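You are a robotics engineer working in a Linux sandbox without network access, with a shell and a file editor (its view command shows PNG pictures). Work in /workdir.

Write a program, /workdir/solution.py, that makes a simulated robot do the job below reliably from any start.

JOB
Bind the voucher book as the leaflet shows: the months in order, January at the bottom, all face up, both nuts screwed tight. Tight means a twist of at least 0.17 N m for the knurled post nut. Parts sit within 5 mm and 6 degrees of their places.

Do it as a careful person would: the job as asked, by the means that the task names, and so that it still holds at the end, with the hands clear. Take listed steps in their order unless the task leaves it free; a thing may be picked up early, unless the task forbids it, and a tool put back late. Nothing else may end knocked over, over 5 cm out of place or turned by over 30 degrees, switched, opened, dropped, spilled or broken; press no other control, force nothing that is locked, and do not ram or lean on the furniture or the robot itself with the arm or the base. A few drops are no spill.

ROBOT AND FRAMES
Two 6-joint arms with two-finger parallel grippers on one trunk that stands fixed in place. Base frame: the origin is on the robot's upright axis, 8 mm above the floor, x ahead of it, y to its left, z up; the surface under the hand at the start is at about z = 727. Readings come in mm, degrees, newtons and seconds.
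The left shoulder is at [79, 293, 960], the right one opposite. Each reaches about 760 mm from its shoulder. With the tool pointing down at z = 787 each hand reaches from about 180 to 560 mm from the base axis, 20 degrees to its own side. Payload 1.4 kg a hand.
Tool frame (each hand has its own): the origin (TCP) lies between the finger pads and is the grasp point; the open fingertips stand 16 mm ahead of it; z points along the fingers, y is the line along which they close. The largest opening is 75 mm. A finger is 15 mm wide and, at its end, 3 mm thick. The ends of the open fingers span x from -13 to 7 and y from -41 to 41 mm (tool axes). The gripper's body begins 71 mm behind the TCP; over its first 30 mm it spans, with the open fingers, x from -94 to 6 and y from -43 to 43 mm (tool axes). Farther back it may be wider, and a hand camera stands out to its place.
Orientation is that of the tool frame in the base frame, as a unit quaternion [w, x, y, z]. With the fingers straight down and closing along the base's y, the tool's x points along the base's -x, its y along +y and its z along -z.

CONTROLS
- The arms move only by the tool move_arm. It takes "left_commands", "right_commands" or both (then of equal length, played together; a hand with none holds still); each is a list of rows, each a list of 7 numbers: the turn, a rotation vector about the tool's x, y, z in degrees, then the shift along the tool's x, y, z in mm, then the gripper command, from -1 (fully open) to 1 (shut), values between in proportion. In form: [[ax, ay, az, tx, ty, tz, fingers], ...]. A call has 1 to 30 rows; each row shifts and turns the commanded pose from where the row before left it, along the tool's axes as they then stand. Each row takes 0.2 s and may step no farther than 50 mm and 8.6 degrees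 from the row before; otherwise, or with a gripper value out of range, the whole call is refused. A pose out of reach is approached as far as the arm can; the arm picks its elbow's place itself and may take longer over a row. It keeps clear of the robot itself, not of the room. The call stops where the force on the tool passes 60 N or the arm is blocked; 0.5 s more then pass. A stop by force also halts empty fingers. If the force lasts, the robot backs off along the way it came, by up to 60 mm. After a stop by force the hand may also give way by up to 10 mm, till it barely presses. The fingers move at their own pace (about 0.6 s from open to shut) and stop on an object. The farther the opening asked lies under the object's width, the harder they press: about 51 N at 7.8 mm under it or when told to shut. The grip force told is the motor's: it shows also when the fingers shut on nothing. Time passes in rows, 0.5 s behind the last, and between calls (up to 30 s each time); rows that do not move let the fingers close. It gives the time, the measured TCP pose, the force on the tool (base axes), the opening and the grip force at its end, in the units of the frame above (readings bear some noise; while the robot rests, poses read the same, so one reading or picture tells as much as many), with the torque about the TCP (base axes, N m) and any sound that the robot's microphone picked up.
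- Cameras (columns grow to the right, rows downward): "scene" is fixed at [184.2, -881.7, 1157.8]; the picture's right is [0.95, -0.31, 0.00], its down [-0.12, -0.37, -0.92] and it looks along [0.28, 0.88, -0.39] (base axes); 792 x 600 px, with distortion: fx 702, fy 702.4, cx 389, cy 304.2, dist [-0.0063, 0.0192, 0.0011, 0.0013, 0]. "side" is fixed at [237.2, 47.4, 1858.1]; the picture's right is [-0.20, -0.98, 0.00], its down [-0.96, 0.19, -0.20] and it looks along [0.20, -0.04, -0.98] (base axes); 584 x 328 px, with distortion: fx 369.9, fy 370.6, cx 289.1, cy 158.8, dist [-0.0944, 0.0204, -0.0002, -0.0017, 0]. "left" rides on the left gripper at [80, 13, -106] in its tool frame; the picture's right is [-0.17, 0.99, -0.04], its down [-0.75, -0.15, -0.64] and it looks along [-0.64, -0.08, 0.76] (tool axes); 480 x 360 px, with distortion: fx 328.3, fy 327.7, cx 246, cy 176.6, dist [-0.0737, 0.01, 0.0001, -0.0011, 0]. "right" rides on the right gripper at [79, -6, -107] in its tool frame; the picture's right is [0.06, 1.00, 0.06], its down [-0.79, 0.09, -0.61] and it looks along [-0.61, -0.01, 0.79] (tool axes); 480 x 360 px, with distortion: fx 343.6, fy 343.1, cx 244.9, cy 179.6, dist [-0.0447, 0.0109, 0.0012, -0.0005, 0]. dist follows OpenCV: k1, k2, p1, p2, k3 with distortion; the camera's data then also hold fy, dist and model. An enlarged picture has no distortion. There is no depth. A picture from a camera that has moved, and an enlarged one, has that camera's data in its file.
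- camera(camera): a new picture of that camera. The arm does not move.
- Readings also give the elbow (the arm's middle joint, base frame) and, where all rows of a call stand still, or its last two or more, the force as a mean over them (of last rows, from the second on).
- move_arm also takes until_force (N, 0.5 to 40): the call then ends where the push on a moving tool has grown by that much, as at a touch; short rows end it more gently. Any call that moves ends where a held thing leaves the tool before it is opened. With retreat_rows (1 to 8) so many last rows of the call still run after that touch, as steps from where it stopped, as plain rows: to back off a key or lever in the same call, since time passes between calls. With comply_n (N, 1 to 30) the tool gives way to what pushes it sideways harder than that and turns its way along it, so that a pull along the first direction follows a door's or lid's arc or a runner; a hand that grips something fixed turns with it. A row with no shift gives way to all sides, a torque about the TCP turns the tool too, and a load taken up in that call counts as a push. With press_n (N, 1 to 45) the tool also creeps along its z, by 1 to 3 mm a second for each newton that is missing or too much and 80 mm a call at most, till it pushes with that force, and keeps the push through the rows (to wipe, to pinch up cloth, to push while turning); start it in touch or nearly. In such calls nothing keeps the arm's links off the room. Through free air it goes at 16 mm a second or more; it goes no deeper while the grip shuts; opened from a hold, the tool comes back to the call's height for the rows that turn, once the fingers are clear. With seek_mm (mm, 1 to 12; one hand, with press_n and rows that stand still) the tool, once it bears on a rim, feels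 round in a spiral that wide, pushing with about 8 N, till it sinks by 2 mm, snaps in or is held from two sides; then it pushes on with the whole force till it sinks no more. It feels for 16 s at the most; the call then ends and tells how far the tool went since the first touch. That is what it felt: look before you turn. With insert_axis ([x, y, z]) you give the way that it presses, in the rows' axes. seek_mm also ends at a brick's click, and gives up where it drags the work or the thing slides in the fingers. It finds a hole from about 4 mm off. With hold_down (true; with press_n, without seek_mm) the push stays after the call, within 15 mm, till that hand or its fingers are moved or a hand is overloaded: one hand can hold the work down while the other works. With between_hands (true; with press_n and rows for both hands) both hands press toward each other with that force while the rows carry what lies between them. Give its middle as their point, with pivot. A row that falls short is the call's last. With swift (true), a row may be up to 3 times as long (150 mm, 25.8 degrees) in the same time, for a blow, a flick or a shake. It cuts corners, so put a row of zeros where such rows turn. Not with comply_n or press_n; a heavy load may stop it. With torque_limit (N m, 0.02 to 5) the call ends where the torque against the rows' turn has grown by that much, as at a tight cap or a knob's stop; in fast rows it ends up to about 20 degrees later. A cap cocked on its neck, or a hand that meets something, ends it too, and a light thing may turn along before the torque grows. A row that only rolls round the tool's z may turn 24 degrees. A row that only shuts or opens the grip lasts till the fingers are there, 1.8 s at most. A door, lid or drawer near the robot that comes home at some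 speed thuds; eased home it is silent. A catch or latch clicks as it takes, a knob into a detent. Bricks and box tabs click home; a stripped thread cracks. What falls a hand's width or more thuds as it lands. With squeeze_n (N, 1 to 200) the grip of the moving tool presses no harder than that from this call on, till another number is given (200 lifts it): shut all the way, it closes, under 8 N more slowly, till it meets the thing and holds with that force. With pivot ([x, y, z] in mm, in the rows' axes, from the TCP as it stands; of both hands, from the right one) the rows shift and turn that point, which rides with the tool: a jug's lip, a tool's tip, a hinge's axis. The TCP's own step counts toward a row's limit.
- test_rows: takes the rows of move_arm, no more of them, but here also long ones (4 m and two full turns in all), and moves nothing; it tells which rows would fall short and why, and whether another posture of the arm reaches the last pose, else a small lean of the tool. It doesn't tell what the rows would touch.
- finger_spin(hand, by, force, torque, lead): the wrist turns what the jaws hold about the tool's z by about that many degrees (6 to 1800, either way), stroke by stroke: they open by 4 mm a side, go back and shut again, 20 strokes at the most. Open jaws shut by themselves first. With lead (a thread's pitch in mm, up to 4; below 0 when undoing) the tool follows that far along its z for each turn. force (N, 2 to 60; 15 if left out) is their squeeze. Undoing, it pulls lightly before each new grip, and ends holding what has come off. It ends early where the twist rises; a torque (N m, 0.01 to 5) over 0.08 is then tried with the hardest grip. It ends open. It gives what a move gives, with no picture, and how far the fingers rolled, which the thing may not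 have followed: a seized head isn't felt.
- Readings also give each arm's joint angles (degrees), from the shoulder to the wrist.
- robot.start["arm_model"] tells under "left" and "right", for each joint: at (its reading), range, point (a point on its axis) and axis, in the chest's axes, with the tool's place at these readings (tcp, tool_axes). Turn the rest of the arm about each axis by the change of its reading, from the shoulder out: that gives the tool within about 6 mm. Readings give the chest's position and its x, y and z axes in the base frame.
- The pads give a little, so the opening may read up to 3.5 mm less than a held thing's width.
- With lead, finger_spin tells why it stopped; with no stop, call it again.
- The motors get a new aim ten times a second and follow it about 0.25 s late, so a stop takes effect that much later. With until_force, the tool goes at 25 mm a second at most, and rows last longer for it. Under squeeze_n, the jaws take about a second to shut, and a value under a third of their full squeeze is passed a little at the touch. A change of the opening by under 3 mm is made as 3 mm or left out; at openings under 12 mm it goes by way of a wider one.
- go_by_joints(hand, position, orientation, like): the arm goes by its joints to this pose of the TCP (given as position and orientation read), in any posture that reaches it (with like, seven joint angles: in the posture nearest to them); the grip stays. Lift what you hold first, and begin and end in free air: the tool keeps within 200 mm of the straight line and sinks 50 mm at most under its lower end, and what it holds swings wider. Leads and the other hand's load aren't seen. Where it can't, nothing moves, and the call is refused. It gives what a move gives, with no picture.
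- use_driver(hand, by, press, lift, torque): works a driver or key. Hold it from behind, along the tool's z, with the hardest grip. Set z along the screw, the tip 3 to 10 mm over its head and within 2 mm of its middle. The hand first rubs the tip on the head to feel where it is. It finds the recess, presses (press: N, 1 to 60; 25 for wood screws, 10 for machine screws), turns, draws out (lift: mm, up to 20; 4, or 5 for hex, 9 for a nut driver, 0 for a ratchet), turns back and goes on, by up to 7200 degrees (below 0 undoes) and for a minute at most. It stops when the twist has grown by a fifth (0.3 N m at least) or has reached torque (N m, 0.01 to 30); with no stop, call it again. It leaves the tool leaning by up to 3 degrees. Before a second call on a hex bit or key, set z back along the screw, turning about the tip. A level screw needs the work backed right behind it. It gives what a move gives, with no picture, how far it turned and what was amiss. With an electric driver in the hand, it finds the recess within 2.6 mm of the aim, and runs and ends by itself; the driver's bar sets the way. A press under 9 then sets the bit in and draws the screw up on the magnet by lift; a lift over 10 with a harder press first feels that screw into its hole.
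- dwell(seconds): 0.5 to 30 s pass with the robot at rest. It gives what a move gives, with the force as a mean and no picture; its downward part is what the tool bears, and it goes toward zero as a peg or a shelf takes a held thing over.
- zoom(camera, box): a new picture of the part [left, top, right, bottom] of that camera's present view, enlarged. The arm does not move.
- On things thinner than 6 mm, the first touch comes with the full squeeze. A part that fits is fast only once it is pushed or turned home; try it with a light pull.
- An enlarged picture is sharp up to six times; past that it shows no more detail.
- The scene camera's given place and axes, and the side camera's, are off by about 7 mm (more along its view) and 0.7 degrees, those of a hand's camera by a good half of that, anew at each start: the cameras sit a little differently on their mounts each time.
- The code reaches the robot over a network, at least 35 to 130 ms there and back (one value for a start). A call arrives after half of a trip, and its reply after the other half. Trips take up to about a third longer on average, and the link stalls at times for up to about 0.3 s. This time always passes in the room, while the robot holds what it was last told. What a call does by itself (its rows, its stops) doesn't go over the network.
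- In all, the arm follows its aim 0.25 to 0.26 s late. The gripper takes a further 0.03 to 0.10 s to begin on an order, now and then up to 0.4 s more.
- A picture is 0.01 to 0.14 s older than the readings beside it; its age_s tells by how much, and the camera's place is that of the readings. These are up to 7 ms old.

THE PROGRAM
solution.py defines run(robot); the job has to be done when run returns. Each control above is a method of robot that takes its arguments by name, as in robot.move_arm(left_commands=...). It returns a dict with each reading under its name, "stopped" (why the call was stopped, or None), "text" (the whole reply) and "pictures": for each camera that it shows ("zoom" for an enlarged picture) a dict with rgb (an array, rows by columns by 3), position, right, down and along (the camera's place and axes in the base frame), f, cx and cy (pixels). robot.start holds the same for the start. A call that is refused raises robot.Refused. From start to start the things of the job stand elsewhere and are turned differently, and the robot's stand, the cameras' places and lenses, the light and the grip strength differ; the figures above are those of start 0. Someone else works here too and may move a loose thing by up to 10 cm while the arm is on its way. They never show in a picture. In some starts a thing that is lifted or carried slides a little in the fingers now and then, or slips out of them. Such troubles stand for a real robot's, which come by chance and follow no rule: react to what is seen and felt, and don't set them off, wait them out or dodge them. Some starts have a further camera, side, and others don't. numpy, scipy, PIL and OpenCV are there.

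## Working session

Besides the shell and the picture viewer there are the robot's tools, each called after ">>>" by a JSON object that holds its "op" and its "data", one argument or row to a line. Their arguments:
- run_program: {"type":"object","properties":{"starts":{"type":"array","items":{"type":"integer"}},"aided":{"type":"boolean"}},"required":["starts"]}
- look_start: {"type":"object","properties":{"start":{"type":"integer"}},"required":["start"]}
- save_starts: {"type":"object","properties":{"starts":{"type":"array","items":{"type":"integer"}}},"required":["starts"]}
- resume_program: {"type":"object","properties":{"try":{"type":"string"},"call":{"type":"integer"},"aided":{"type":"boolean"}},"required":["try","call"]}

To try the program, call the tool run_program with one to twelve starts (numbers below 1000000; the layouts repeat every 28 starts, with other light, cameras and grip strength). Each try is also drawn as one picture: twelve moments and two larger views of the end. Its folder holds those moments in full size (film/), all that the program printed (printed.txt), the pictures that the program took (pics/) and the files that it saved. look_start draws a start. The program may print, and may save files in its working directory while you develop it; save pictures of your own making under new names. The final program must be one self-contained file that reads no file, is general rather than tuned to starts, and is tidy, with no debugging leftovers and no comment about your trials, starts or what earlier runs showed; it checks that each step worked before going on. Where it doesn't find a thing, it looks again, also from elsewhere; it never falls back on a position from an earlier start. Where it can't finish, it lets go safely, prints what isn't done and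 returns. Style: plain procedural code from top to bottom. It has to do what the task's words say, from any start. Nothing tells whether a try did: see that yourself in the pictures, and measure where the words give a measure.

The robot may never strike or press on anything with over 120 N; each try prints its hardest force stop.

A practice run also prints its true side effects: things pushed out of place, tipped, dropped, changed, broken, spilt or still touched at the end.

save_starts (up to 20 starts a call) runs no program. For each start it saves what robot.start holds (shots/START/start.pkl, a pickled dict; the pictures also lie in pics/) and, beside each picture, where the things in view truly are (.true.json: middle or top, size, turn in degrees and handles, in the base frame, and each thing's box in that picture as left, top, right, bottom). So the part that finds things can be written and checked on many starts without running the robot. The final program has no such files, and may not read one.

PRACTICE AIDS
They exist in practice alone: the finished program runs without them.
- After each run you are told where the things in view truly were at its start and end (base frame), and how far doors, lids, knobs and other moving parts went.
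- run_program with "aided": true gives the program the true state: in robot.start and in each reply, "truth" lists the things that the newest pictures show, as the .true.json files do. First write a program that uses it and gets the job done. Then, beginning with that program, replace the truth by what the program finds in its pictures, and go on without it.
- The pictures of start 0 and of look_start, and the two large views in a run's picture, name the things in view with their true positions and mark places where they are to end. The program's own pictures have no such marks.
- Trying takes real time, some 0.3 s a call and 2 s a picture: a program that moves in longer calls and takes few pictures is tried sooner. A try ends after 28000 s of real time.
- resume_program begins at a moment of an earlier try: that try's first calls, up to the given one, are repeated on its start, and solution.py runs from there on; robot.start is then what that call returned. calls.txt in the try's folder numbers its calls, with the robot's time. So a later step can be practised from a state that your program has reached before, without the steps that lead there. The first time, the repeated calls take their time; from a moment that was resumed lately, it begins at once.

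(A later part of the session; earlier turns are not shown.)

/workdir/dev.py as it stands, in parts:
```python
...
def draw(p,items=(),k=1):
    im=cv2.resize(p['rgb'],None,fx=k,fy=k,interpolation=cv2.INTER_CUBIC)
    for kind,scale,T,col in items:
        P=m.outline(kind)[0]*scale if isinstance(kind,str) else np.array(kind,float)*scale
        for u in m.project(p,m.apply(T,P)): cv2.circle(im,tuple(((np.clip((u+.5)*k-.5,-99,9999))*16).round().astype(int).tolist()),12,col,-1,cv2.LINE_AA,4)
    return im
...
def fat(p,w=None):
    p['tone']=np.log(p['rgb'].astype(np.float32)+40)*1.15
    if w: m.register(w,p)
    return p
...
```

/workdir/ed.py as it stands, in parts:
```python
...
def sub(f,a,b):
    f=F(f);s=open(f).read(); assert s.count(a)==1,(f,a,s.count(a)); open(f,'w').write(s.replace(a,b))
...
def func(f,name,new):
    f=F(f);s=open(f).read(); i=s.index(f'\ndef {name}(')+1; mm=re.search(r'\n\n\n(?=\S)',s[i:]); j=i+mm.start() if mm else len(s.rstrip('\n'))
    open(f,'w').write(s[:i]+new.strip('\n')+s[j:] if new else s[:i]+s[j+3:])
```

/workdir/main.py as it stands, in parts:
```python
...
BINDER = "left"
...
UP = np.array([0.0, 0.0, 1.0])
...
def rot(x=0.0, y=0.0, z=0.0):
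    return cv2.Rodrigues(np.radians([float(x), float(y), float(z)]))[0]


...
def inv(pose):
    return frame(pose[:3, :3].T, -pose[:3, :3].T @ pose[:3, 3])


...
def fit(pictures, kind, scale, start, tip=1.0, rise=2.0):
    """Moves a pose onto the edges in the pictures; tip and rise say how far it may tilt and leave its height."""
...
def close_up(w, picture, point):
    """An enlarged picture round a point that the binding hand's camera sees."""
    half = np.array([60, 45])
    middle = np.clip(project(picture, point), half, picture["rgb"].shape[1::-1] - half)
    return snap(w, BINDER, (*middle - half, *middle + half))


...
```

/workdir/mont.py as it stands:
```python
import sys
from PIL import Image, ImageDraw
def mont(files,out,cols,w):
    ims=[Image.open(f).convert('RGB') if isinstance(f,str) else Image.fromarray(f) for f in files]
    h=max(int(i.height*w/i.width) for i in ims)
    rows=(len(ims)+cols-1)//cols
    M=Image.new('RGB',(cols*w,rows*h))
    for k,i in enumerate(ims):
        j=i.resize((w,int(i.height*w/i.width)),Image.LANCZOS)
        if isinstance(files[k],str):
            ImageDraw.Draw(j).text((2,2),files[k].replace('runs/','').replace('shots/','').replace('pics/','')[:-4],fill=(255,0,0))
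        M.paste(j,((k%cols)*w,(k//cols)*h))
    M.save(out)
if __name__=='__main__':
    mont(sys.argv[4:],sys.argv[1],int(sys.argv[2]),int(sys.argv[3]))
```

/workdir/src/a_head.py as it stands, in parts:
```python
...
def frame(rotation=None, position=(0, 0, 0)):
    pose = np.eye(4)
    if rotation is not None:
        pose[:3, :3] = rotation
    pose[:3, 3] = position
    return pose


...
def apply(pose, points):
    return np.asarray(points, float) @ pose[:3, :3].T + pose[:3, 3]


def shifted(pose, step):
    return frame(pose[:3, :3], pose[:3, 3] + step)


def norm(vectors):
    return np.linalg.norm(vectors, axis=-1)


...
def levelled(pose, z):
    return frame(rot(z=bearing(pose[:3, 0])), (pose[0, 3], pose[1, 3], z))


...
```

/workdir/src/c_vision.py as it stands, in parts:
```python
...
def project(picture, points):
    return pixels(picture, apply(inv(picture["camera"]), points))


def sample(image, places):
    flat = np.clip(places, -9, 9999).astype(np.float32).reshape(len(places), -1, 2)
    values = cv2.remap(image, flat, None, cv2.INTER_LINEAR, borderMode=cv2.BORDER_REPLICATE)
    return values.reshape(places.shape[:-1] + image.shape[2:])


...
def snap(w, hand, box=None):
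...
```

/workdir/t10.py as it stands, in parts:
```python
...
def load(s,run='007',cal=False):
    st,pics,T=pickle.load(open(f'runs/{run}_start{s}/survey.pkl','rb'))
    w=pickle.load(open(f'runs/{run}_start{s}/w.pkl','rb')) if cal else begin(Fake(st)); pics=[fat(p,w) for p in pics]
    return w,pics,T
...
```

```bash
cd /workdir && cat src/ii_nuts.py src/j_run.py; cat harness.py; cat full_dev.py; cat R S L P; cat dev.py; cat ed.py
```

```text
# ---------------------------------------------------------------- the nuts

def see_nut(w, picture, guess):
    """The fit of a nut near the fingers, in an enlarged picture."""
    enlarged, results = close_up(w, picture, guess[:3, 3] - 5 * UP), []
    for step in ((0, 0, 0), (4, 0, 0), (-4, 0, 0), (0, 4, 0), (0, -4, 0)):
        result = {"pose": shifted(guess, step)}
        for _ in range(2):
            result = fit([enlarged], "nut", w["scale"], result["pose"], 1, 1.5)
        results.append(result)
        if result["score"] > 0.85:
            break
    best = max(results, key=lambda result: result["score"])
    log("NUT", round(best["score"], 2), (best["pose"] - guess)[:3, 3], (inv(picture["tool"]) @ best["pose"])[:3, 3])
    if best["score"] < 0.6:
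        raise RuntimeError("the nut isn't between the fingers")
    return best


def held_upright(w):
    """Whether the held nut has its collar down; if not, the mouth of its bore lies over the plane of its rim."""
    picture = snap(w, BINDER)
    bore, rim = see_nut(w, picture, picture["tool"] @ w[BINDER]["held"])["groups"][4:]
    return bore > 0.72 * rim


def turn_over(w, name):
    """Takes the held nut to a free spot and rolls it over there, gripping it anew while it stands on its rim."""
    boxes, now = room(w, name), aimed(w, BINDER)

    def tool(spot, pitch, height):
        return tool_pose((*spot[:2, 3], w["table"] + height), bearing(spot[:3, 0]), pitch) @ frame(None, (0, 0, -9))

    spot = next(free_spots(w, name, lambda spot: norm(difference(now, tool(spot, 0, 0))) + abs(spot[0, 3] - 480),
                           lambda spot: all(can_grip(w, BINDER, name, tool(spot, pitch, 9), boxes, 8) for pitch in (30, 0, -47))))
    travel(w, BINDER, tool(spot, 0, LIFT + 9))
    straight(w, BINDER, tool(spot, 0, 8), 8)
    w["parts"][name], w[BINDER]["load"] = spot, None
    for before, after in ((8, 12.5), (12, 11)):
        fingers(w, BINDER, width_of(w, name) + 8)
        straight(w, BINDER, tool(spot, 30, before))
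        fingers(w, BINDER, 0)
        follow(w, BINDER, line(tool(spot, 30, 22), tool(spot, -47, 22)) + [tool(spot, -47, after)])
    fingers(w, BINDER, spread(w, "nut"))
    rise(w, BINDER)


def turned(w, pose, angle):
    """The tool's pose after it has turned a nut clockwise by an angle."""
    return frame(rot(z=-angle) @ pose[:3, :3], pose[:3, 3] - angle / 360 * LEAD * w["scale"] * UP)


def start_nut(w, name):
    """Sets the held nut on its post, gives it half a turn and tries by a light pull whether the thread has taken."""
    arm, post = w[BINDER], NUTS.index(name)

    def over(height):
        tool = nut_pose(w, post_tips(w)[post], STROKE / 2)
        return shifted(tool, tool[:3, 3] + height * UP - apply(tool @ arm["held"], -SIZE["nut"][2] * w["scale"] * UP))

    if not held_upright(w):
        turn_over(w, name)
        return False
    travel(w, BINDER, over(22))
    for attempt in range(4):
        straight(w, BINDER, over(30), 5)
        free_pull = -w["reply"][BINDER + "_wrist_force"][2]
        picture, guess = snap(w, BINDER), post_tips(w)[post]
        arm["held"] = inv(picture["tool"]) @ see_nut(w, picture, picture["tool"] @ arm["held"])["pose"]
        tip, score = find_tip(close_up(w, picture, guess), guess, w["scale"])
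        log("TIP", tip - guess, round(score, 2))
        if score < 0.27:
            break
        w["parts"]["back"] = shifted(w["parts"]["back"], tip - guess)
        for height in (18, 11, 7, 4.5):
            straight(w, BINDER, over(height), 15)
            trim(w, BINDER, 0.5)
        log("OVER", hole_offsets(w)[post])
        feel_down(w, over(3), 6 + attempt, 1.2 + 0.5 * attempt)
        bear(w, BINDER, 4, 10)
        log("DOWN", hole_offsets(w)[post], w["reply"][BINDER + "_wrist_force"][2])
        tool = aimed(w, BINDER)
        follow(w, BINDER, [turned(w, tool, angle) for angle in range(12, STROKE + 1, 12)], swift=True)
        straight(w, BINDER, turned(w, over(6), STROKE), 3)
        log("PULL", free_pull, w["reply"][BINDER + "_wrist_force"][2], hole_offsets(w)[post])
        if -w["reply"][BINDER + "_wrist_force"][2] > free_pull + 1.8:
            straight(w, BINDER, turned(w, over(-1), STROKE), 3)
            let_go(w, BINDER)
            w["parts"][name] = frame(None, post_tips(w)[post] + (SIZE["nut"][2] - 2.5) * w["scale"] * UP)
            return True
        rise(w, BINDER, 16)
        follow(w, BINDER, [turned(w, over(22), angle) for angle in range(STROKE, -1, -20)], swift=True)
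    free_hands(w)
    look_at_book(w)
    return False


def reach_for_nut(w, name):
    """Brings the open fingers round a nut on its post, turned back for a stroke, and gives the tool's pose there."""
    def tool():
        return nut_pose(w, w["parts"][name][:3, 3] + 5.5 * UP, STROKE / 2)

    if norm(aimed(w, BINDER)[:3, 3] - tool()[:3, 3]) > 15:
        use(w, BINDER)
        travel(w, BINDER, shifted(tool(), 22 * UP), spread(w, "nut"))
        w["parts"][name] = see_nut(w, snap(w, BINDER), w["parts"][name])["pose"]
    back = STROKE / 2 - wrap(bearing(aimed(w, BINDER)[:3, 0]) - bearing(tool()[:3, 0]) + STROKE / 2)
    angles = np.linspace(back, 0, 2 + int(abs(back) / 21))[1:]
    follow(w, BINDER, [aimed(w, BINDER)] + [turned(w, tool(), angle) for angle in angles], spread(w, "nut"), swift=True)
    seen = see_nut(w, snap(w, BINDER), w["parts"][name])["pose"]
    w["parts"][name] = frame(None, (seen + w["parts"][name])[:3, 3] / 2)
    return tool()


def tighten(w, name):
    """Turns a nut in small steps, pressing the book to the table; tells whether the twist was reached."""
    straight(w, BINDER, turned(w, reach_for_nut(w, name), 28))
    fingers(w, BINDER, 0, squeeze_n=200)
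    free = aimed(w, BINDER)
    bear(w, BINDER, 17, 30)
    pressed = aimed(w, BINDER)
    for angle in range(7, 120, 7):
        follow(w, BINDER, [turned(w, pressed, angle)])
        twist = w["reply"][BINDER + "_moment"][2]
        if twist > TWIST:
            break
    log("TWIST", twist, angle)
    follow(w, BINDER, [turned(w, free, angle - 6)] * 3, spread(w, "nut"))
    return twist > TWIST


def screw_down(w, name):
    """Turns a nut down its thread, stroke by stroke; tells whether it is tight on the bar."""
    for _ in range(24):
        tool = shifted(reach_for_nut(w, name), -UP)
        gap = w["parts"][name][2, 3] - topmost(w)[1][2, 3] - SIZE["nut"][2] * w["scale"]
        log("GAP", round(gap, 1))
        stroke = [aimed(w, BINDER)] + [turned(w, tool, angle) for angle in range(20, STROKE + 1, 20)]
        if not follow(w, BINDER, stroke, 0, swift=True, squeeze_n=SQUEEZE["nut"], torque_limit=0.12):
            w["parts"][name] = turned(w, w["parts"][name], STROKE)
        elif gap < 3.5 and tighten(w, name):
            rise(w, BINDER)
            return True
    return False

# ---------------------------------------------------------------- the job

def prepare(w):
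    """Calibrates the arms and finds the parts; tells whether all were found."""
    names, pictures = ("back",) + ORDER, []
    for nudge in (0, 25):
        pictures += survey(w, nudge)
        if adjust(w, pictures):
            w["parts"] = find_parts(w, pictures, names)
        if len(w["parts"]) == len(names):
            break
    rack = rack_under(w, w["parts"])
    if rack is not None:
        w["parts"]["rack"] = rack
    return all(name in w["parts"] for name in names)


def advance(w, name):
    """Takes the next step toward binding a part, after a fresh look; tells whether the part is in its place."""
    if name in LAYERS and by_the_posts(w, w["parts"][name], 60):
        look(w, BINDER, name, seat(w, "bundle", 30) @ binding_grasps(w, "bundle")[0])
        if in_place(w, name):
            return True
        if height_on_posts(w, name) is not None:
            press_down(w, name)
            return False
    if name in NUTS and w["parts"][name][2, 3] > post_tips(w)[0, 2] and norm(w["parts"][name][:2, 3] - post_tips(w)[NUTS.index(name), :2]) < 10:
        return screw_down(w, name)
    deed, hand, part, plan = next_step(w, name)
    for first in (True, False):
        look(w, hand, part, shifted(w["parts"][part] @ plan[0], 55 * UP) if deed == "bind" else None)
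        seen = hand, part
        deed, hand, part, plan = next_step(w, name, HANDS if first else [hand])
        if seen == (hand, part):
            break
    else:
        return False
    log("STEP", part, deed, hand)
    if deed == "bind":
        pick(w, hand, name, *plan)
        return start_nut(w, name) and screw_down(w, name) if name in NUTS else lay_on(w, name)
    if deed == "look":
        raise RuntimeError(f"there is no way to get at {name}")
    {"carry": carry, "drag": drag, "push": push}[deed](w, hand, part, *plan)
    if part == "back":
        look_at_book(w)
        return suits_binding(w, w["parts"]["back"])
    return False


def free_hands(w):
    """After a mishap: lifts the hands clear and puts down what they still hold."""
    for hand in HANDS:
        arm = w[hand]
        if arm["load"] and not holds(w, hand, arm["load"]):
            let_go(w, hand)
        elif not arm["load"] and opening(w, hand) > 3 and w["reply"][hand + "_finger_force"] > 1:
            fingers(w, hand, min(FULL_OPENING, opening(w, hand) + 15), squeeze_n=200)
        near_posts = norm(aimed(w, hand)[:2, 3] - w["parts"]["back"][:2, 3]) < 80
        rise(w, hand, max(0, w["table"] + (175 if near_posts else 70) - aimed(w, hand)[2, 3]))
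        if arm["load"]:
            name, grip, now = arm["load"], inv(arm["held"]), aimed(w, hand) @ arm["held"]
            boxes = room(w, name)
            put(w, hand, next(free_spots(w, name, lambda spot: norm(difference(now, spot)),
                                         lambda spot: can_grip(w, hand, name, spot @ grip, boxes, 10))))


def bind(w, name):
    for _ in range(18):
        checkpoint(w, name)
        try:
            if advance(w, name):
                if name in LAYERS:
                    del w["parts"][name]
                if name in ORDER:
                    w["bound"].append(name)
                return True
        except RuntimeError as mishap:
            log("MISHAP", mishap)
            free_hands(w)
    return False


def run(robot):
    w = begin(robot)
    try:
        if not prepare(w):
            print("Not found:", ", ".join(name for name in ("back",) + ORDER if name not in w["parts"]))
        else:
            finish(w)
    except (RuntimeError, robot.Refused) as trouble:
        print("Stopped:", trouble)


def finish(w):
    for name in ("back",) * (not w["bound"]) + ORDER[len(w["bound"]):]:
        if not bind(w, name):
            break
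    else:
        checkpoint(w, "again")
        log("AGAIN", tighten(w, NUTS[0]))
    free_hands(w)
    for hand in HANDS:
        use(w, hand)
    left = ORDER[len(w["bound"]):]
    print("Not bound: " + ", ".join(left) if left else "The book is bound and both nuts are tight.")
"""Development wrapper: logs every call, keeps truth, writes checkpoints."""
from dev import *
import traceback
LOG=[None]
def log(*a):
    if LOG[0] is None: LOG[0]=open('log.txt','w')
    print(*a,file=LOG[0],flush=True)
class Logged:
    def __init__(s,robot,n=0):
        LOG[0]=None
        s.r=robot; s.start=robot.start; s.Refused=robot.Refused; s.n=n; s.T={}; s.raw={}; s.note(robot.start)
    def note(s,rep):
        if rep.get('truth'):
            s.last=rep['truth']
            s.T.update(things(rep['truth']))
            s.raw.update({(t['name'].split()[0].capitalize() if 'bundle' in t['name'] else t['name'].split()[-1]):dict(t,n=s.n) for t in rep['truth']})
    def __getattr__(s,name):
        def call(**k):
            rep=getattr(s.r,name)(**k); s.n+=1; s.note(rep)
            if name in('camera','zoom'): log(f'  #{s.n} {name} {k}'); return rep
            hs=[h for h in m.HANDS if h+'_commands' in k or k.get('hand')==h] or m.HANDS
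            o={a:b for a,b in k.items() if 'commands' not in a}
            for h in hs:
                if h+'_position' in rep:
                    log(f"  #{s.n} t={rep['clock']:.1f} {name} {h[0]} n={len(k.get(h+'_commands',[]))} {o or ''} p={rep[h+'_position']} F={rep.get(h+'_mean force',rep[h+'_wrist_force'])} M={rep[h+'_moment']} gap={rep[h+'_opening']} grip={rep[h+'_finger_force']} {rep['stopped'] or ''}",{a:b for a,b in rep.items() if not a.startswith(('left_','right_','chest','left joints','right joints','stopped')) and a not in('stopped','text','clock','pictures','truth')} or '')
            if name!='move_arm': log('     ',[l for l in rep['text'].split('\n') if not l.startswith(('left_','right_','chest','clock'))])
            return rep
        return call
def save(x,name): pickle.dump(x,open(name,'wb'))
def tr(robot,n):
    t=robot.raw.get(n); return None if t is None else (n,t['n'],t['centre'],t['yaw'],t['tilt'],t['foot_top_z'])
m.log=log
def after_survey(robot,s):
    import t10
    w,pics,T=None,None,None
    st,pics,T=pickle.load(open(f'/workdir/runs/007_start{s}/survey.pkl','rb'))
    w=pickle.load(open(f'/workdir/runs/007_start{s}/w.pkl','rb')); w0=m.begin(Fake(st))
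    for h in m.HANDS: w[h]['aim']=m.to_read(w0[h],m.park_pose(w0,h))
    w['robot']=Logged(robot,72); w['reply']=robot.start
    return w,[fat(p,w) for p in pics],T
def checkpoint(w,name):
    R=w['robot'];log('CK',R.n,name,round(time.time()-T0));save({k:v for k,v in w.items() if k not in('robot','reply')},f'ck{R.n}.pkl')
T0=time.time()
m.checkpoint=checkpoint
if not hasattr(m,'snap0'):
    m.snap0=m.snap
    def snap(w,hand,box=None):
        p=m.snap0(w,hand,box);os.makedirs('p',exist_ok=True);q=slim(p);q['n']=w['robot'].n;save(q,f"p/{q['n']}.pkl");return p
    m.snap=snap
def from_ck(robot,run,n):
    w=pickle.load(open(glob.glob(f'/workdir/runs/{run}*/ck{n}.pkl')[0],'rb'));w['robot']=Logged(robot,n);w['reply']=robot.start;w.setdefault('surveys',0);return w
def surveyed(robot,s):
    w,pics,T=after_survey(robot,s);st=pickle.load(open(f'/workdir/runs/007_start{s}/survey.pkl','rb'))[0];w0=m.begin(Fake(st))
    for h in m.HANDS: w[h]={**w0[h],**w[h]}
    w['bound']=[];w['parts']['rack']=m.rack_under(w,w['parts']);return w
import sys; sys.path.insert(0,'/workdir')
from harness import *
def run(robot):
    m.run(Logged(robot))
#!/bin/bash
# ./R run call [parts...]: driver that resumes from a checkpoint
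run=$1; n=$2; shift; shift
cat > /workdir/solution.py <<F
import sys; sys.path.insert(0,'/workdir')
from harness import *
def run(robot):
    w=from_ck(robot,'$run',$n);names=[x.replace('_',' ') for x in "$*".split()]
    if not names: return m.finish(w)
    for n in names:
        if not m.bind(w,n): break
    checkpoint(w,'end')
F
#!/bin/bash
d=$(ls -d /workdir/runs/* | tail -1); [ -n "$1" ] && d=$(ls -d /workdir/runs/$1 | tail -1)
sed 's/  */ /g; s/\[ /[/g' $d/log.txt | grep -E "^[A-Z]|stopped|out of reach|sound|heard" | cut -c1-${W:-170}
#!/bin/bash
d=$(ls -d /workdir/runs/* | tail -1); [ -n "$1" ] && d=$(ls -d /workdir/runs/$1 | tail -1)
sed 's/  */ /g; s/move_arm //; s/M=\[[^]]*\]//' $d/log.txt | grep -v -E "camera|zoom" | cut -c1-${W:-220}
#!/usr/bin/env python
import sys; sys.path.insert(0,'/workdir')
import glob,pickle,cv2,os
from mont import mont
d=sorted(glob.glob('/workdir/runs/'+sys.argv[1]))[-1];ns=[]
for a in sys.argv[2].split(','):
    a=a.split('-');ns+=range(int(a[0]),int(a[-1])+1)
ims=[]
for n in ns:
    if os.path.exists(f'{d}/p/{n}.pkl'):
        im=pickle.load(open(f'{d}/p/{n}.pkl','rb'))['rgb'].copy();cv2.putText(im,str(n),(5,25),0,.9,(255,0,0),2);ims.append(im)
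mont(ims,'/workdir/v/a.jpg',int(sys.argv[3]) if len(sys.argv)>3 else 5,int(sys.argv[4]) if len(sys.argv)>4 else 300)
import os; os.environ["OPENBLAS_NUM_THREADS"]="1"
import pickle,glob,json,time,sys,os,re
import numpy as np, cv2
np.set_printoptions(precision=2,suppress=True,linewidth=200)
def source(): return ''.join(open(f).read() for f in sorted(glob.glob('/workdir/src/*.py'))).rstrip()+'\n'
import types,linecache
linecache.cache['/workdir/main.py']=(0,None,source().splitlines(True),'/workdir/main.py')
m=types.ModuleType('m'); exec(compile(source(),'/workdir/main.py','exec'),m.__dict__); sys.modules['m']=m; m.log=print
from mont import mont
def things(L):
    T={}
    for t in L:
        n=t['name'].split()[0].capitalize() if 'bundle' in t['name'] else t['name'].split()[-1]
        b='bundle' in t['name']
        c=np.array([*t['centre'][:2],t['foot_top_z'][1] if n!='back' else t['foot_top_z'][0]+6])-b*m.rot(z=t['yaw'])@[6,0,0]
        T[n]=m.frame(m.rot(z=t['yaw']),c)
        if n=='back': T['scale']=(t['size'][0]+t['size'][2])/279; T['table']=t['foot_top_z'][0]
    return T
def truth(s): return things([t for f in glob.glob(f'/workdir/shots/{s}/pics/*.true.json') for t in json.load(open(f))['things']])
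def draw(p,items=(),k=1):
    im=cv2.resize(p['rgb'],None,fx=k,fy=k,interpolation=cv2.INTER_CUBIC)
    for kind,scale,T,col in items:
        P=m.outline(kind)[0]*scale if isinstance(kind,str) else np.array(kind,float)*scale
        for u in m.project(p,m.apply(T,P)): cv2.circle(im,tuple(((np.clip((u+.5)*k-.5,-99,9999))*16).round().astype(int).tolist()),12,col,-1,cv2.LINE_AA,4)
    return im
def ortho(pics,T,xr,yr,k=1):
    U,V=np.meshgrid(np.arange(xr[0],xr[1],1/k),-np.arange(-yr[1],-yr[0],1/k)); G=m.apply(T,np.stack([U,V,0*U],-1));a=0;b=1e-30
    for p in pics:
        uv=m.project(p,G);wt=(m.sample(p['free'],uv)/m.norm(G-p['camera'][:3,3])**8)[...,None];a=a+wt*m.sample(p['rgb'],uv);b=b+wt
    return (a/b).astype(np.uint8)
def slim(p): return {k:v for k,v in p.items() if k not in('tone','free')}
def fat(p,w=None):
    p['tone']=np.log(p['rgb'].astype(np.float32)+40)*1.15
    if w: m.register(w,p)
    return p
class Fake:
    def __init__(s,st): s.start=st
cv2.setNumThreads(1)
if __name__=='__main__': open('/workdir/main.py','w').write(source())
import re
def sub(f,a,b):
    f=F(f);s=open(f).read(); assert s.count(a)==1,(f,a,s.count(a)); open(f,'w').write(s.replace(a,b))
def F(f):
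    import glob
    return glob.glob(f'/workdir/src/{f}_*.py')[0] if len(f)==1 else f
def func(f,name,new):
    f=F(f);s=open(f).read(); i=s.index(f'\ndef {name}(')+1; mm=re.search(r'\n\n\n(?=\S)',s[i:]); j=i+mm.start() if mm else len(s.rstrip('\n'))
    open(f,'w').write(s[:i]+new.strip('\n')+s[j:] if new else s[:i]+s[j+3:])
```

```bash
cd /workdir && cat t43.py; cat solution.py; ./S '041*' | grep -v -E "^(CK|SEEN|GRIP)" | head -120
```

```text
from dev import *
from m import *
w=pickle.load(open('runs/032_start7/ck934.pkl','rb'));ims=[]
for run,n in (('032',953),('032',969),('032',1025),('033',851),('033',867),('033',883)):
    fs=sorted(int(os.path.basename(f)[:-4]) for f in glob.glob(f'runs/{run}*/p/*.pkl'))
    for k in fs:
        p=pickle.load(open(glob.glob(f'runs/{run}*/p/{k}.pkl')[0],'rb'))
        if k>=n and p['f']>600: break
    p=fat(p,w);g=levelled(p['tool']@frame(None,(0,0,4)),apply(p['tool'],(0,0,4))[2]);o=[]
    for kind in NUT_RINGS:
        best=None
        for step in ((0,0,0),(0,0,3),(0,0,-3)):
            r={'pose':shifted(g,step)}
            for _ in range(2): r=fit([p],kind,w['scale'],r['pose'],1,1.5)
            if not best or r['score']>best['score']: best=r
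        print(run,k,kind,round(best['score'],2),best['groups'][4:],(inv(p['tool'])@best['pose'])[:3,3]);o.append((kind,w['scale'],best['pose'],(0,255,0) if kind=='nut' else (0,0,255)))
    ims.append(draw(p,o))
mont(ims,'v/a.jpg',3,480)
import sys; sys.path.insert(0,'/workdir')
from harness import *
def run(robot):
    w=from_ck(robot,'023_start7',839);H='left';R=w['robot'];name='first nut'
    for k in range(10):
        try:
            g=m.next_step(w,name)[3][0]
            m.look(w,H,name,m.shifted(w['parts'][name]@g,55*m.UP))
            t=R.raw['nut'];log('LIES',R.n,t['n'],t['centre'],t['tilt'],t['size']);checkpoint(w,k)
            m.pick(w,H,name,m.next_step(w,name)[3][0])
            log('UPRIGHT',m.held_upright(w))
            m.turn_over(w,name)
        except RuntimeError as e:
            log('MISHAP',e);t=R.raw['nut'];log('LIES',R.n,t['n'],t['centre'],t['tilt'],t['size']);m.free_hands(w)
            if 'where' in str(e): break
LIES 841 841 [397.0, 13.0, 737.0] 0 [25.0, 25.0, 14.0]
NUT 0.94 [-0.16 1.09 3.83] [1.02 0.4 0.48]
UPRIGHT True
LIES 866 858 [457.0, 53.0, 741.0] 167 [25.0, 25.0, 14.0]
NUT 0.72 [-0.18 0.33 -6.13] [0.32 0.19 10.44]
UPRIGHT False
LIES 887 887 [469.0, 110.0, 737.0] 0 [25.0, 25.0, 14.0]
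NUT 0.91 [2.11 -0.89 2.37] [-2.26 0.3 1.92]
UPRIGHT True
LIES 908 908 [470.0, 109.0, 737.0] 180 [25.0, 25.0, 14.0]
NUT 0.79 [-2.63 2.85 2.98] [3.72 1.16 1.35]
UPRIGHT True
LIES 930 930 [472.0, 111.0, 737.0] 0 [25.0, 25.0, 14.0]
NUT 0.89 [0.81 -0.11 -0.7 ] [-0.76 0.31 5. ]
UPRIGHT True
LIES 953 953 [470.0, 109.0, 737.0] 180 [25.0, 25.0, 14.0]
NUT 0.71 [-13.29 12.24 19.81] [17.66 3.97 -15.48]
UPRIGHT False
LIES 974 974 [474.0, 139.0, 737.0] 0 [25.0, 25.0, 14.0]
NUT 0.89 [-1.78 1.31 -1.28] [2.2 0.24 5.58]
UPRIGHT True
LIES 995 995 [472.0, 112.0, 737.0] 180 [25.0, 25.0, 14.0]
NUT 0.74 [0.75 -0.11 -4.06] [-0.71 0.27 8.37]
UPRIGHT False
LIES 1016 1016 [471.0, 114.0, 737.0] 0 [25.0, 25.0, 14.0]
NUT 0.88 [0.18 0.08 0.04] [-0.11 0.16 4.27]
UPRIGHT True
LIES 1037 1037 [470.0, 110.0, 737.0] 180 [25.0, 25.0, 14.0]
NUT 0.7 [1.13 -0.47 -1.95] [-1.23 0.15 6.25]
UPRIGHT False
```

```bash
cd /workdir && cat > t44.py <<'E'
from dev import *
from m import *
w=pickle.load(open('runs/032_start7/ck934.pkl','rb'));ims=[]
d=glob.glob('runs/041*')[0]
fs=sorted(int(os.path.basename(f)[:-4]) for f in glob.glob(f'{d}/p/*.pkl'))
for k in fs:
    p=pickle.load(open(f'{d}/p/{k}.pkl','rb'))
    if p['f']<600: continue
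    p=fat(p,w);g=levelled(p['tool']@frame(None,(0,0,4)),apply(p['tool'],(0,0,4))[2]);best=None
    for step in ((0, 0, 0), (4, 0, 0), (-4, 0, 0), (0, 4, 0), (0, -4, 0)):
        r={'pose':shifted(g,step)}
        for _ in range(2): r=fit([p],'nut',w['scale'],r['pose'],1,1.5)
        if not best or r['score']>best['score']: best=r
    print(k,round(best['score'],2),best['groups'][4:],(inv(p['tool'])@best['pose'])[:3,3])
    im=draw(p,[('nut',w['scale'],best['pose'],(0,255,0))]);cv2.putText(im,str(k),(5,25),0,.9,(255,0,0),2);ims.append(im)
mont(ims,'v/a.jpg',4,400)
E
python t44.py
```

```text
848 0.94 [0.95 0.94] [1.04 0.29 0.52]
873 0.74 [0.55 0.89] [ 0.47  0.12 10.45]
894 0.91 [0.94 0.89] [-2.47  0.34  2.68]
916 0.78 [0.64 0.89] [2.53 0.98 2.75]
939 0.91 [0.93 0.9 ] [-1.    0.19  5.47]
960 0.76 [0.6  0.89] [0.34 1.09 3.08]
981 0.89 [0.95 0.84] [2.29 0.27 5.48]
1002 0.68 [0.48 0.85] [-0.57  0.28  8.1 ]
1023 0.88 [0.92 0.84] [-0.16  0.23  4.34]
1044 0.68 [0.48 0.85] [-1.55  0.18  6.78]
```

View /workdir/v/a.jpg

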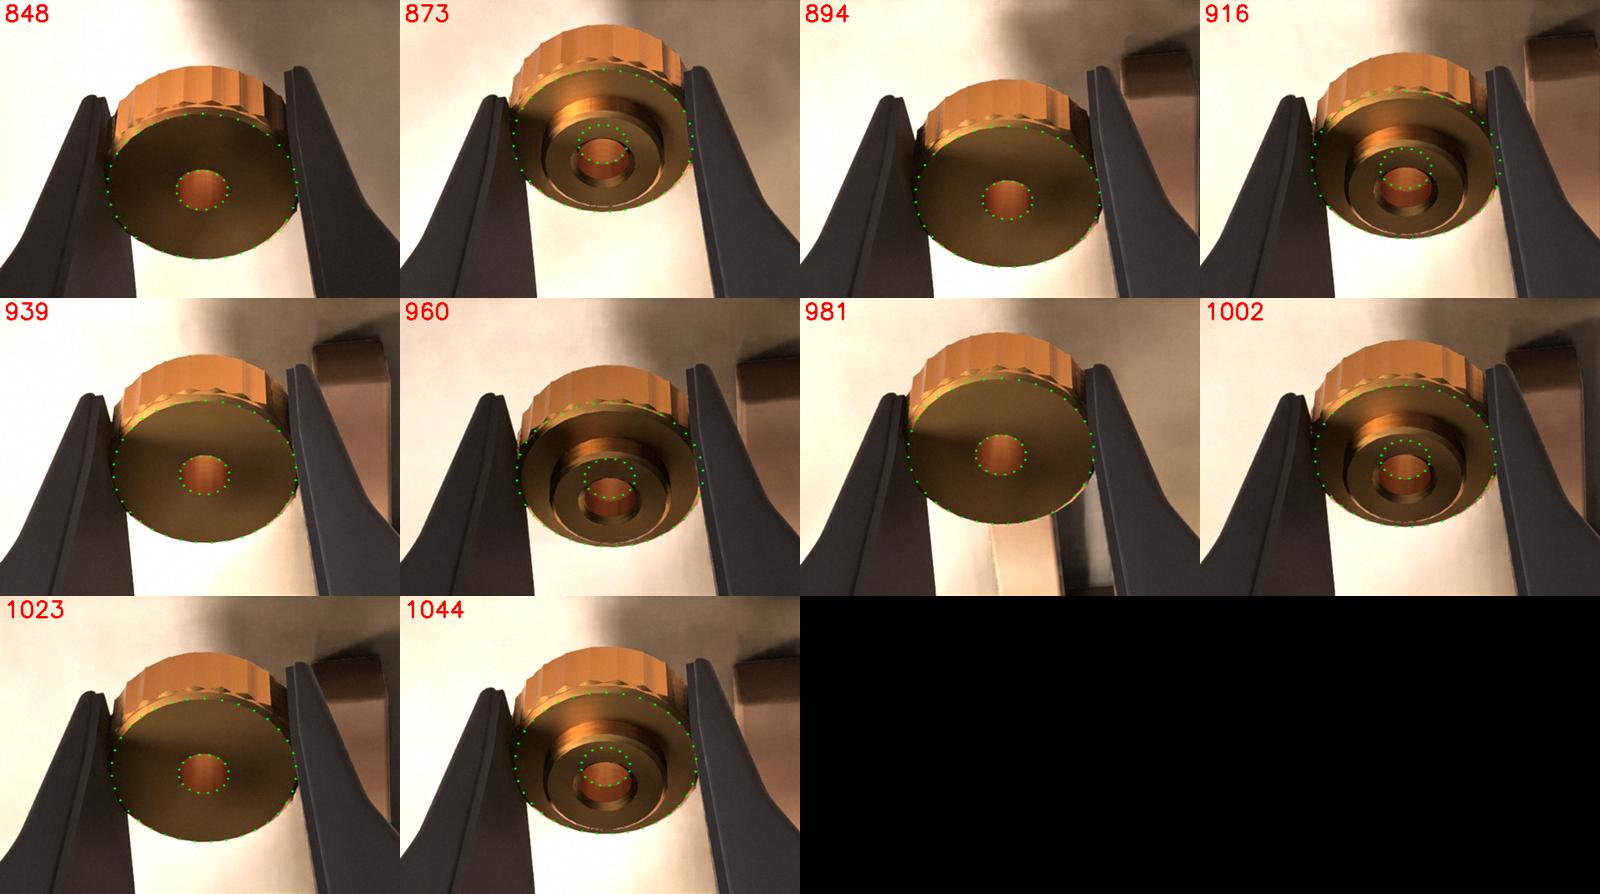

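```bash
cd /workdir && cat > t44.py <<'E'
from dev import *
from m import *
w=pickle.load(open('runs/032_start7/ck934.pkl','rb'));ims=[]
def rough(p,pose):
    spokes=np.array([[r*rot(z=a)[:,0] for r in np.arange(5,10,0.5)] for a in range(0,360,10)])*w['scale']
    t=sample(cv2.GaussianBlur(p['tone'],(0,0),1.5),project(p,apply(pose,spokes)))
    return np.abs(np.diff(t.mean(2),axis=1)).max(1)
for run in ('041','033','032'):
  d=glob.glob(f'runs/{run}*')[0]
  fs=sorted(int(os.path.basename(f)[:-4]) for f in glob.glob(f'{d}/p/*.pkl'));c=0
  for k in fs:
    p=pickle.load(open(f'{d}/p/{k}.pkl','rb'))
    if p['f']<600 or p['gap']>27: continue
    p=fat(p,w);g=levelled(p['tool']@frame(None,(0,0,4)),apply(p['tool'],(0,0,4))[2]);best=None
    for step in ((0, 0, 0), (4, 0, 0), (-4, 0, 0), (0, 4, 0), (0, -4, 0)):
        r={'pose':shifted(g,step)}
        for _ in range(2): r=fit([p],'nut',w['scale'],r['pose'],1,1.5)
        if not best or r['score']>best['score']: best=r
    x=rough(p,best['pose'])
    print(run,k,round(best['score'],2),round(best['seen'],2),best['groups'][4:],(inv(p['tool'])@best['pose'])[:3,3],round(np.median(x),3),round(x.mean(),3))
E
python t44.py
```

```text
041 848 0.94 0.67 [0.95 0.94] [1.04 0.29 0.52] 0.024 0.025
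041 873 0.74 0.71 [0.55 0.89] [ 0.47  0.12 10.45] 0.294 0.289
041 894 0.91 0.69 [0.94 0.89] [-2.47  0.34  2.68] 0.028 0.031
041 916 0.78 0.71 [0.64 0.89] [2.53 0.98 2.75] 0.279 0.275
041 939 0.91 0.71 [0.93 0.9 ] [-1.    0.19  5.47] 0.032 0.034
041 960 0.76 0.69 [0.6  0.89] [0.34 1.09 3.08] 0.284 0.28
041 981 0.89 0.71 [0.95 0.84] [2.29 0.27 5.48] 0.03 0.03
041 1002 0.68 0.71 [0.48 0.85] [-0.57  0.28  8.1 ] 0.288 0.286
041 1023 0.88 0.69 [0.92 0.84] [-0.16  0.23  4.34] 0.031 0.033
041 1044 0.68 0.71 [0.48 0.85] [-1.55  0.18  6.78] 0.278 0.284
033 851 0.9 0.69 [0.98 0.83] [2.21 0.62 2.51] 0.028 0.029
033 867 0.97 0.67 [0.95 0.99] [-2.9   0.27  2.44] 0.025 0.025
033 883 0.97 0.71 [0.95 0.99] [-0.28  0.46  4.51] 0.025 0.05
033 899 0.85 0.67 [0.94 0.77] [-2.06  0.51  1.91] 0.033 0.058
033 915 0.94 0.69 [0.95 0.94] [0.02 0.29 3.23] 0.023 0.025
033 931 0.96 0.67 [0.95 0.98] [-2.12  0.26  3.51] 0.025 0.027
033 947 0.97 0.71 [0.95 0.99] [-0.88  0.42  4.44] 0.027 0.051
033 963 0.88 0.67 [0.95 0.83] [-1.87  0.55  2.22] 0.028 0.057
033 979 0.94 0.69 [0.95 0.94] [0.28 0.34 3.27] 0.023 0.024
033 995 0.94 0.67 [0.95 0.93] [-2.21  0.26  2.07] 0.022 0.025
033 1011 0.97 0.69 [0.95 0.99] [-0.82  0.36  4.2 ] 0.024 0.049
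033 1027 0.88 0.67 [0.94 0.83] [-2.05  0.49  0.51] 0.031 0.053
033 1043 0.94 0.69 [0.94 0.94] [0.13 0.25 4.84] 0.027 0.027
033 1059 0.95 0.67 [0.97 0.94] [-1.97  0.21  3.21] 0.028 0.03
033 1075 0.93 0.69 [0.95 0.92] [-1.25  0.35  4.7 ] 0.03 0.068
033 1091 0.94 0.69 [0.94 0.94] [-1.54  0.11  5.35] 0.018 0.021
032 953 0.77 0.71 [0.48 1.  ] [0.16 0.12 8.2 ] 0.281 0.386
032 954 0.83 0.24 [0. 1.] [1.84 0.52 5.7 ] 0.286 0.405
```

```bash
cd /workdir && python - <<'E'
from dev import *
for s in range(20):
    L={}
    for f in glob.glob(f'/workdir/shots/{s}/pics/*.true.json'):
        for t in json.load(open(f))['things']: L[(t['name'],tuple(t['centre']))]=t
    print(s,[(k[0][-12:],k[1][:2],t.get('tilt')) for k,t in L.items() if 'nut' in k[0] or t.get('tilt',0)>3], sorted({k[0] for k in L if 'bundle' not in k[0] and 'nut' not in k[0]}) if s<3 else '')
E
python - <<'E'
import sys; sys.path.insert(0,'/workdir')
from ed import *
f='/workdir/src/ii_nuts.py'
func(f,'see_nut','''
def see_nut(w, picture, guess):
    """The pose of a nut near the fingers, and the enlarged picture that it is taken from."""
    enlarged, results = close_up(w, picture, guess[:3, 3] - 5 * UP), []
    for step in ((0, 0, 0), (4, 0, 0), (-4, 0, 0), (0, 4, 0), (0, -4, 0)):
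        result = {"pose": shifted(guess, step)}
        for _ in range(2):
            result = fit([enlarged], "nut", w["scale"], result["pose"], 1, 1.5)
        results.append((result["score"] * (norm((result["pose"] - guess)[:3, 3]) < 16), result["pose"]))
        if results[-1][0] > 0.85:
            break
    score, pose = max(results, key=lambda rated: rated[0])
    log("NUT", round(score, 2), (pose - guess)[:3, 3], (inv(picture["tool"]) @ pose)[:3, 3])
    if score < 0.6:
        raise RuntimeError("the nut isn't between the fingers")
    return pose, enlarged
''')
func(f,'held_upright','''
def held_upright(w):
    """Whether the held nut has its collar down, which leaves its top plain between the bore and the rim."""
    picture = snap(w, BINDER)
    pose, enlarged = see_nut(w, picture, picture["tool"] @ w[BINDER]["held"])
    spokes = np.array([np.outer(np.arange(5, 10, 0.5), rot(z=angle)[:, 0]) for angle in range(0, 360, 10)])
    tones = sample(cv2.GaussianBlur(enlarged["tone"], (0, 0), 1.5), project(enlarged, apply(pose, spokes * w["scale"])))
    return np.median(np.abs(np.diff(tones.mean(2))).max(1)) < 0.13
''')
sub(f,'picture["tool"] @ arm["held"])["pose"]','picture["tool"] @ arm["held"])[0]')
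sub(f,'''w["parts"][name] = see_nut(w, snap(w, BINDER), w["parts"][name])["pose"]''','''w["parts"][name] = see_nut(w, snap(w, BINDER), w["parts"][name])[0]''')
sub(f,'''seen = see_nut(w, snap(w, BINDER), w["parts"][name])["pose"]''','''seen = see_nut(w, snap(w, BINDER), w["parts"][name])[0]''')
E
./S '032*' | sed -n 1,140p
```

```text
0 [('led post nut', (400.0, 37.0), 0)] ['clamp bar', 'voucher book back', 'voucher book cover']
1 [('led post nut', (426.0, 35.0), 0)] ['clamp bar', 'voucher book back', 'voucher book cover']
2 [('led post nut', (418.0, 30.0), 0)] ['clamp bar', 'voucher book back', 'voucher book cover']
3 [('led post nut', (399.0, 149.0), 0)] 
4 [('led post nut', (390.0, 95.0), 0)] 
5 [('led post nut', (369.0, 211.0), 0)] 
6 [('led post nut', (419.0, 52.0), 0)] 
7 [('clamp bar', (710.0, 83.0), 6), ('led post nut', (397.0, 13.0), 0)] 
8 [('led post nut', (374.0, 21.0), 0)] 
9 [('led post nut', (409.0, 189.0), 0)] 
10 [('led post nut', (380.0, 88.0), 0)] 
11 [('led post nut', (361.0, 19.0), 0)] 
12 [('led post nut', (386.0, 90.0), 0)] 
13 [('led post nut', (439.0, 107.0), 0)] 
14 [('led post nut', (415.0, 109.0), 0)] 
15 [('led post nut', (384.0, 227.0), 0)] 
16 [('led post nut', (449.0, -73.0), 0)] 
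17 [('led post nut', (371.0, -55.0), 0)] 
18 [('led post nut', (403.0, 38.0), 0)] 
19 [('led post nut', (419.0, -76.0), 0)] 
CK 839 first nut 0
SEEN first nut 0.89 [0. 0. 0. -0.67 2.11 0.19]
STEP first nut bind left
GRIP first nut left 24.0 10.0 [0.14 -0.7 -0.59] 0.0
MISHAP first nut slipped
CK 849 first nut 10
SEEN first nut 0.9 [-0. 0. -0.12 -1.76 1.32 1.94]
STEP first nut bind left
GRIP first nut left 23.7 13.9 [1.12 -0.41 -0.03] 0.0
 #857 t=1500.3 move_arm l n=26 p=[391.0, 24.8, 875.3] F=[1.5, -1.6, -1.2] M=[-0.03, -0.04, 0.0] gap=15.5 grip=0.0 stopped in row 6 (left hand): the held thing left the to
MISHAP stopped in row 6 (left hand): the held thing left the tool; the commanded pose is now the measured one
CK 860 first nut 18
SEEN first nut 0.76 [0. -0. 0.14 -21.95 -2.97 10.13]
SEEN first nut 0.75 [0. 0. -0. -0.32 -0.2 -0.31]
SEEN first nut 0.71 [0. 0. 0. 0.34 0.36 -0.52]
MISHAP first nut wasn't where it had been
CK 874 first nut 33
SEEN first nut 0.79 [0. 0. 0. 0.5 -1.92 -13.15]
SEEN first nut 0.83 [0. 0. 0. 0.6 1.22 12.39]
STEP first nut bind left
GRIP first nut left 15.5 0.8 [0.1 -1.48 -0.53] 0.0
MISHAP the fingers missed first nut
CK 886 first nut 45
SEEN first nut 0.82 [0. 0. 0. -1.62 0.97 0.16]
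SEEN first nut 0.77 [0. 0. 0. 1.77 -0.7 -0.23]
STEP first nut bind left
GRIP first nut left 15.3 0.1 [-0.57 -0.04 -0.79] 0.0
MISHAP the fingers missed first nut
CK 898 first nut 57
SEEN first nut 0.71 [0. 0. 0. -1.26 -0.02 -11.73]
SEEN first nut 0.83 [0. 0. 0. 1.23 0.43 11.59]
STEP first nut bind left
GRIP first nut left 16.9 0.1 [-1.45 0.77 -0.82] 0.0
MISHAP the fingers missed first nut
CK 910 first nut 68
SEEN first nut 0.81 [0. 0. 0. -1.31 -0.33 -11.52]
SEEN first nut 0.8 [0. 0. 0. 0.72 0.31 10.85]
STEP first nut bind left
GRIP first nut left 16.9 0.1 [0.45 -0.9 -0.2 ] 0.0
MISHAP the fingers missed first nut
CK 922 first nut 80
SEEN first nut 0.82 [0. 0. 0. -0.91 0.14 0.14]
SEEN first nut 0.89 [0. 0. 0. 0.93 -0.15 -0.08]
STEP first nut bind left
GRIP first nut left 17.0 0.0 [-0.58 0.06 1.3 ] 0.0
MISHAP the fingers missed first nut
CK 934 first nut 91
SEEN first nut 0.79 [0. 0. 0. -0.47 -0.32 0. ]
SEEN first nut 0.8 [0. 0. 0. -0.88 -0.41 -11.26]
SEEN first nut 0.73 [-0. -0. 0. 1.69 -0.12 3.41]
STEP first nut bind left
GRIP first nut left 24.3 11.4 [-0.68 -0.22 -1.33] 0.0
NUT 0.78 [-0.17 -0.08 -2.01] [0.15 0.12 8.31]
TIP [-0.32 -0.64 0. ] 0.45
OVER [0.18 -0.34 4.66]
DOWN [-0.01 0. -7.75] 6.2
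PULL 1.4 -5.5 [-2.67 -1.14 0.23]
NUT 0.75 [0.22 2.22 0.44] [-2.78 1.21 4.09]
GAP -0.2
NUT 0.74 [1.37 1.18 0.15] [-2.08 -1.77 3.44]
GAP -0.6
NUT 0.74 [0.54 0.99 -0.06] [-0.81 -0.93 4.12]
GAP -1.1
NUT 0.74 [0.48 0.2 0.06] [-0.22 -1.33 3.4 ]
GAP -1.6
NUT 0.72 [-0.03 0.09 0.21] [0.06 -0.18 3.71]
GAP -2.0
NUT 0.74 [-0.08 -0.06 -0.17] [0.52 -0.42 4.95]
GAP -2.5
NUT 0.77 [0.34 0.17 -0. ] [-0.07 -1.77 4.21]
GAP -3.0
NUT 0.74 [-0.15 -0.28 -0.07] [0.18 -0.66 4.13]
GAP -3.6
NUT 0.75 [0.03 0.24 -0.07] [0.14 -1.56 3.74]
GAP -4.1
NUT 0.73 [-0.23 0.02 -0. ] [0.23 -0.81 4.01]
GAP -4.6
NUT 0.77 [0.1 0.16 0.19] [-0.65 -1.72 5.45]
GAP -5.0
NUT 0.8 [0.2 0.02 0.17] [0.2 -2.24 4.2 ]
GAP -5.4
NUT 0.75 [-0.08 -0.1 0. ] [-0.02 -2.3 4.73]
GAP -5.9
NUT 0.77 [-0.25 0.03 -0.15] [-0.27 -2.39 4.48]
GAP -6.4
 #1022 t=1735.1 move_arm l n=10 {'swift': True, 'squeeze_n': 15, 'torque_limit': 0.12} p=[332.4, 142.8, 859.0] F=[1.5, 0.1, 0.3] M=[-0.1, -0.12, -0.07] gap=23.8 grip=13.8
NUT 0.76 [-0.55 0.06 0.22] [0.69 0.34 4.71]
TWIST 0.58 21
CK 1034 second nut 1053
SEEN second nut 0.88 [0. 0. 0. -0. 1.93 0.85]
STEP second nut bind left
GRIP second nut left 24.1 12.9 [1.02 0.45 -1.46] 0.0
 #1042 t=1756.9 move_arm l n=29 p=[405.9, 80.5, 860.0] F=[0.6, -0.6, -1.8] M=[0.02, -0.02, 0.01] gap=15.4 grip=0.0 stopped in row 6 (left hand): the held thing left the t
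MISHAP stopped in row 6 (left hand): the held thing left the tool; the commanded pose is now the measured one
CK 1045 second nut 1063
SEEN second nut 0.81 [0. -0. 0.08 -26.39 -7.04 0.07]
SEEN second nut 0.8 [0. 0. 0. -0.37 -1.69 3.4 ]
STEP second nut bind left
GRIP second nut left 23.7 13.3 [0.46 0.01 0.47] 0.0
 #1057 t=1778.0 move_arm l n=29 p=[314.6, 84.2, 910.1] F=[0.4, -0.2, 0.4] M=[-0.03, 0.01, -0.01] gap=14.9 grip=0.0 stopped in row 18 (left hand): the held thing left the 
MISHAP stopped in row 18 (left hand): the held thing left the tool; the commanded pose is now the measured one
CK 1060 second nut 1081
MISHAP there is no way to get at second nut
CK 1062 second nut 1110
MISHAP there is no way to get at second nut
CK 1064 second nut 1138
MISHAP there is no way to get at second nut
CK 1066 second nut 1167
MISHAP there is no way to get at second nut
CK 1068 second nut 1197
MISHAP there is no way to get at second nut
CK 1070 second nut 1227
MISHAP there is no way to get at second nut
CK 1072 second nut 1257
MISHAP there is no way to get at second nut
CK 1074 second nut 1286
MISHAP there is no way to get at second nut
CK 1076 second nut 1314
MISHAP there is no way to get at second nut
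CK 1078 second nut 1343
MISHAP there is no way to get at second nut
CK 1080 second nut 1374
MISHAP there is no way to get at second nut
CK 1082 second nut 1402
MISHAP there is no way to get at second nut
```

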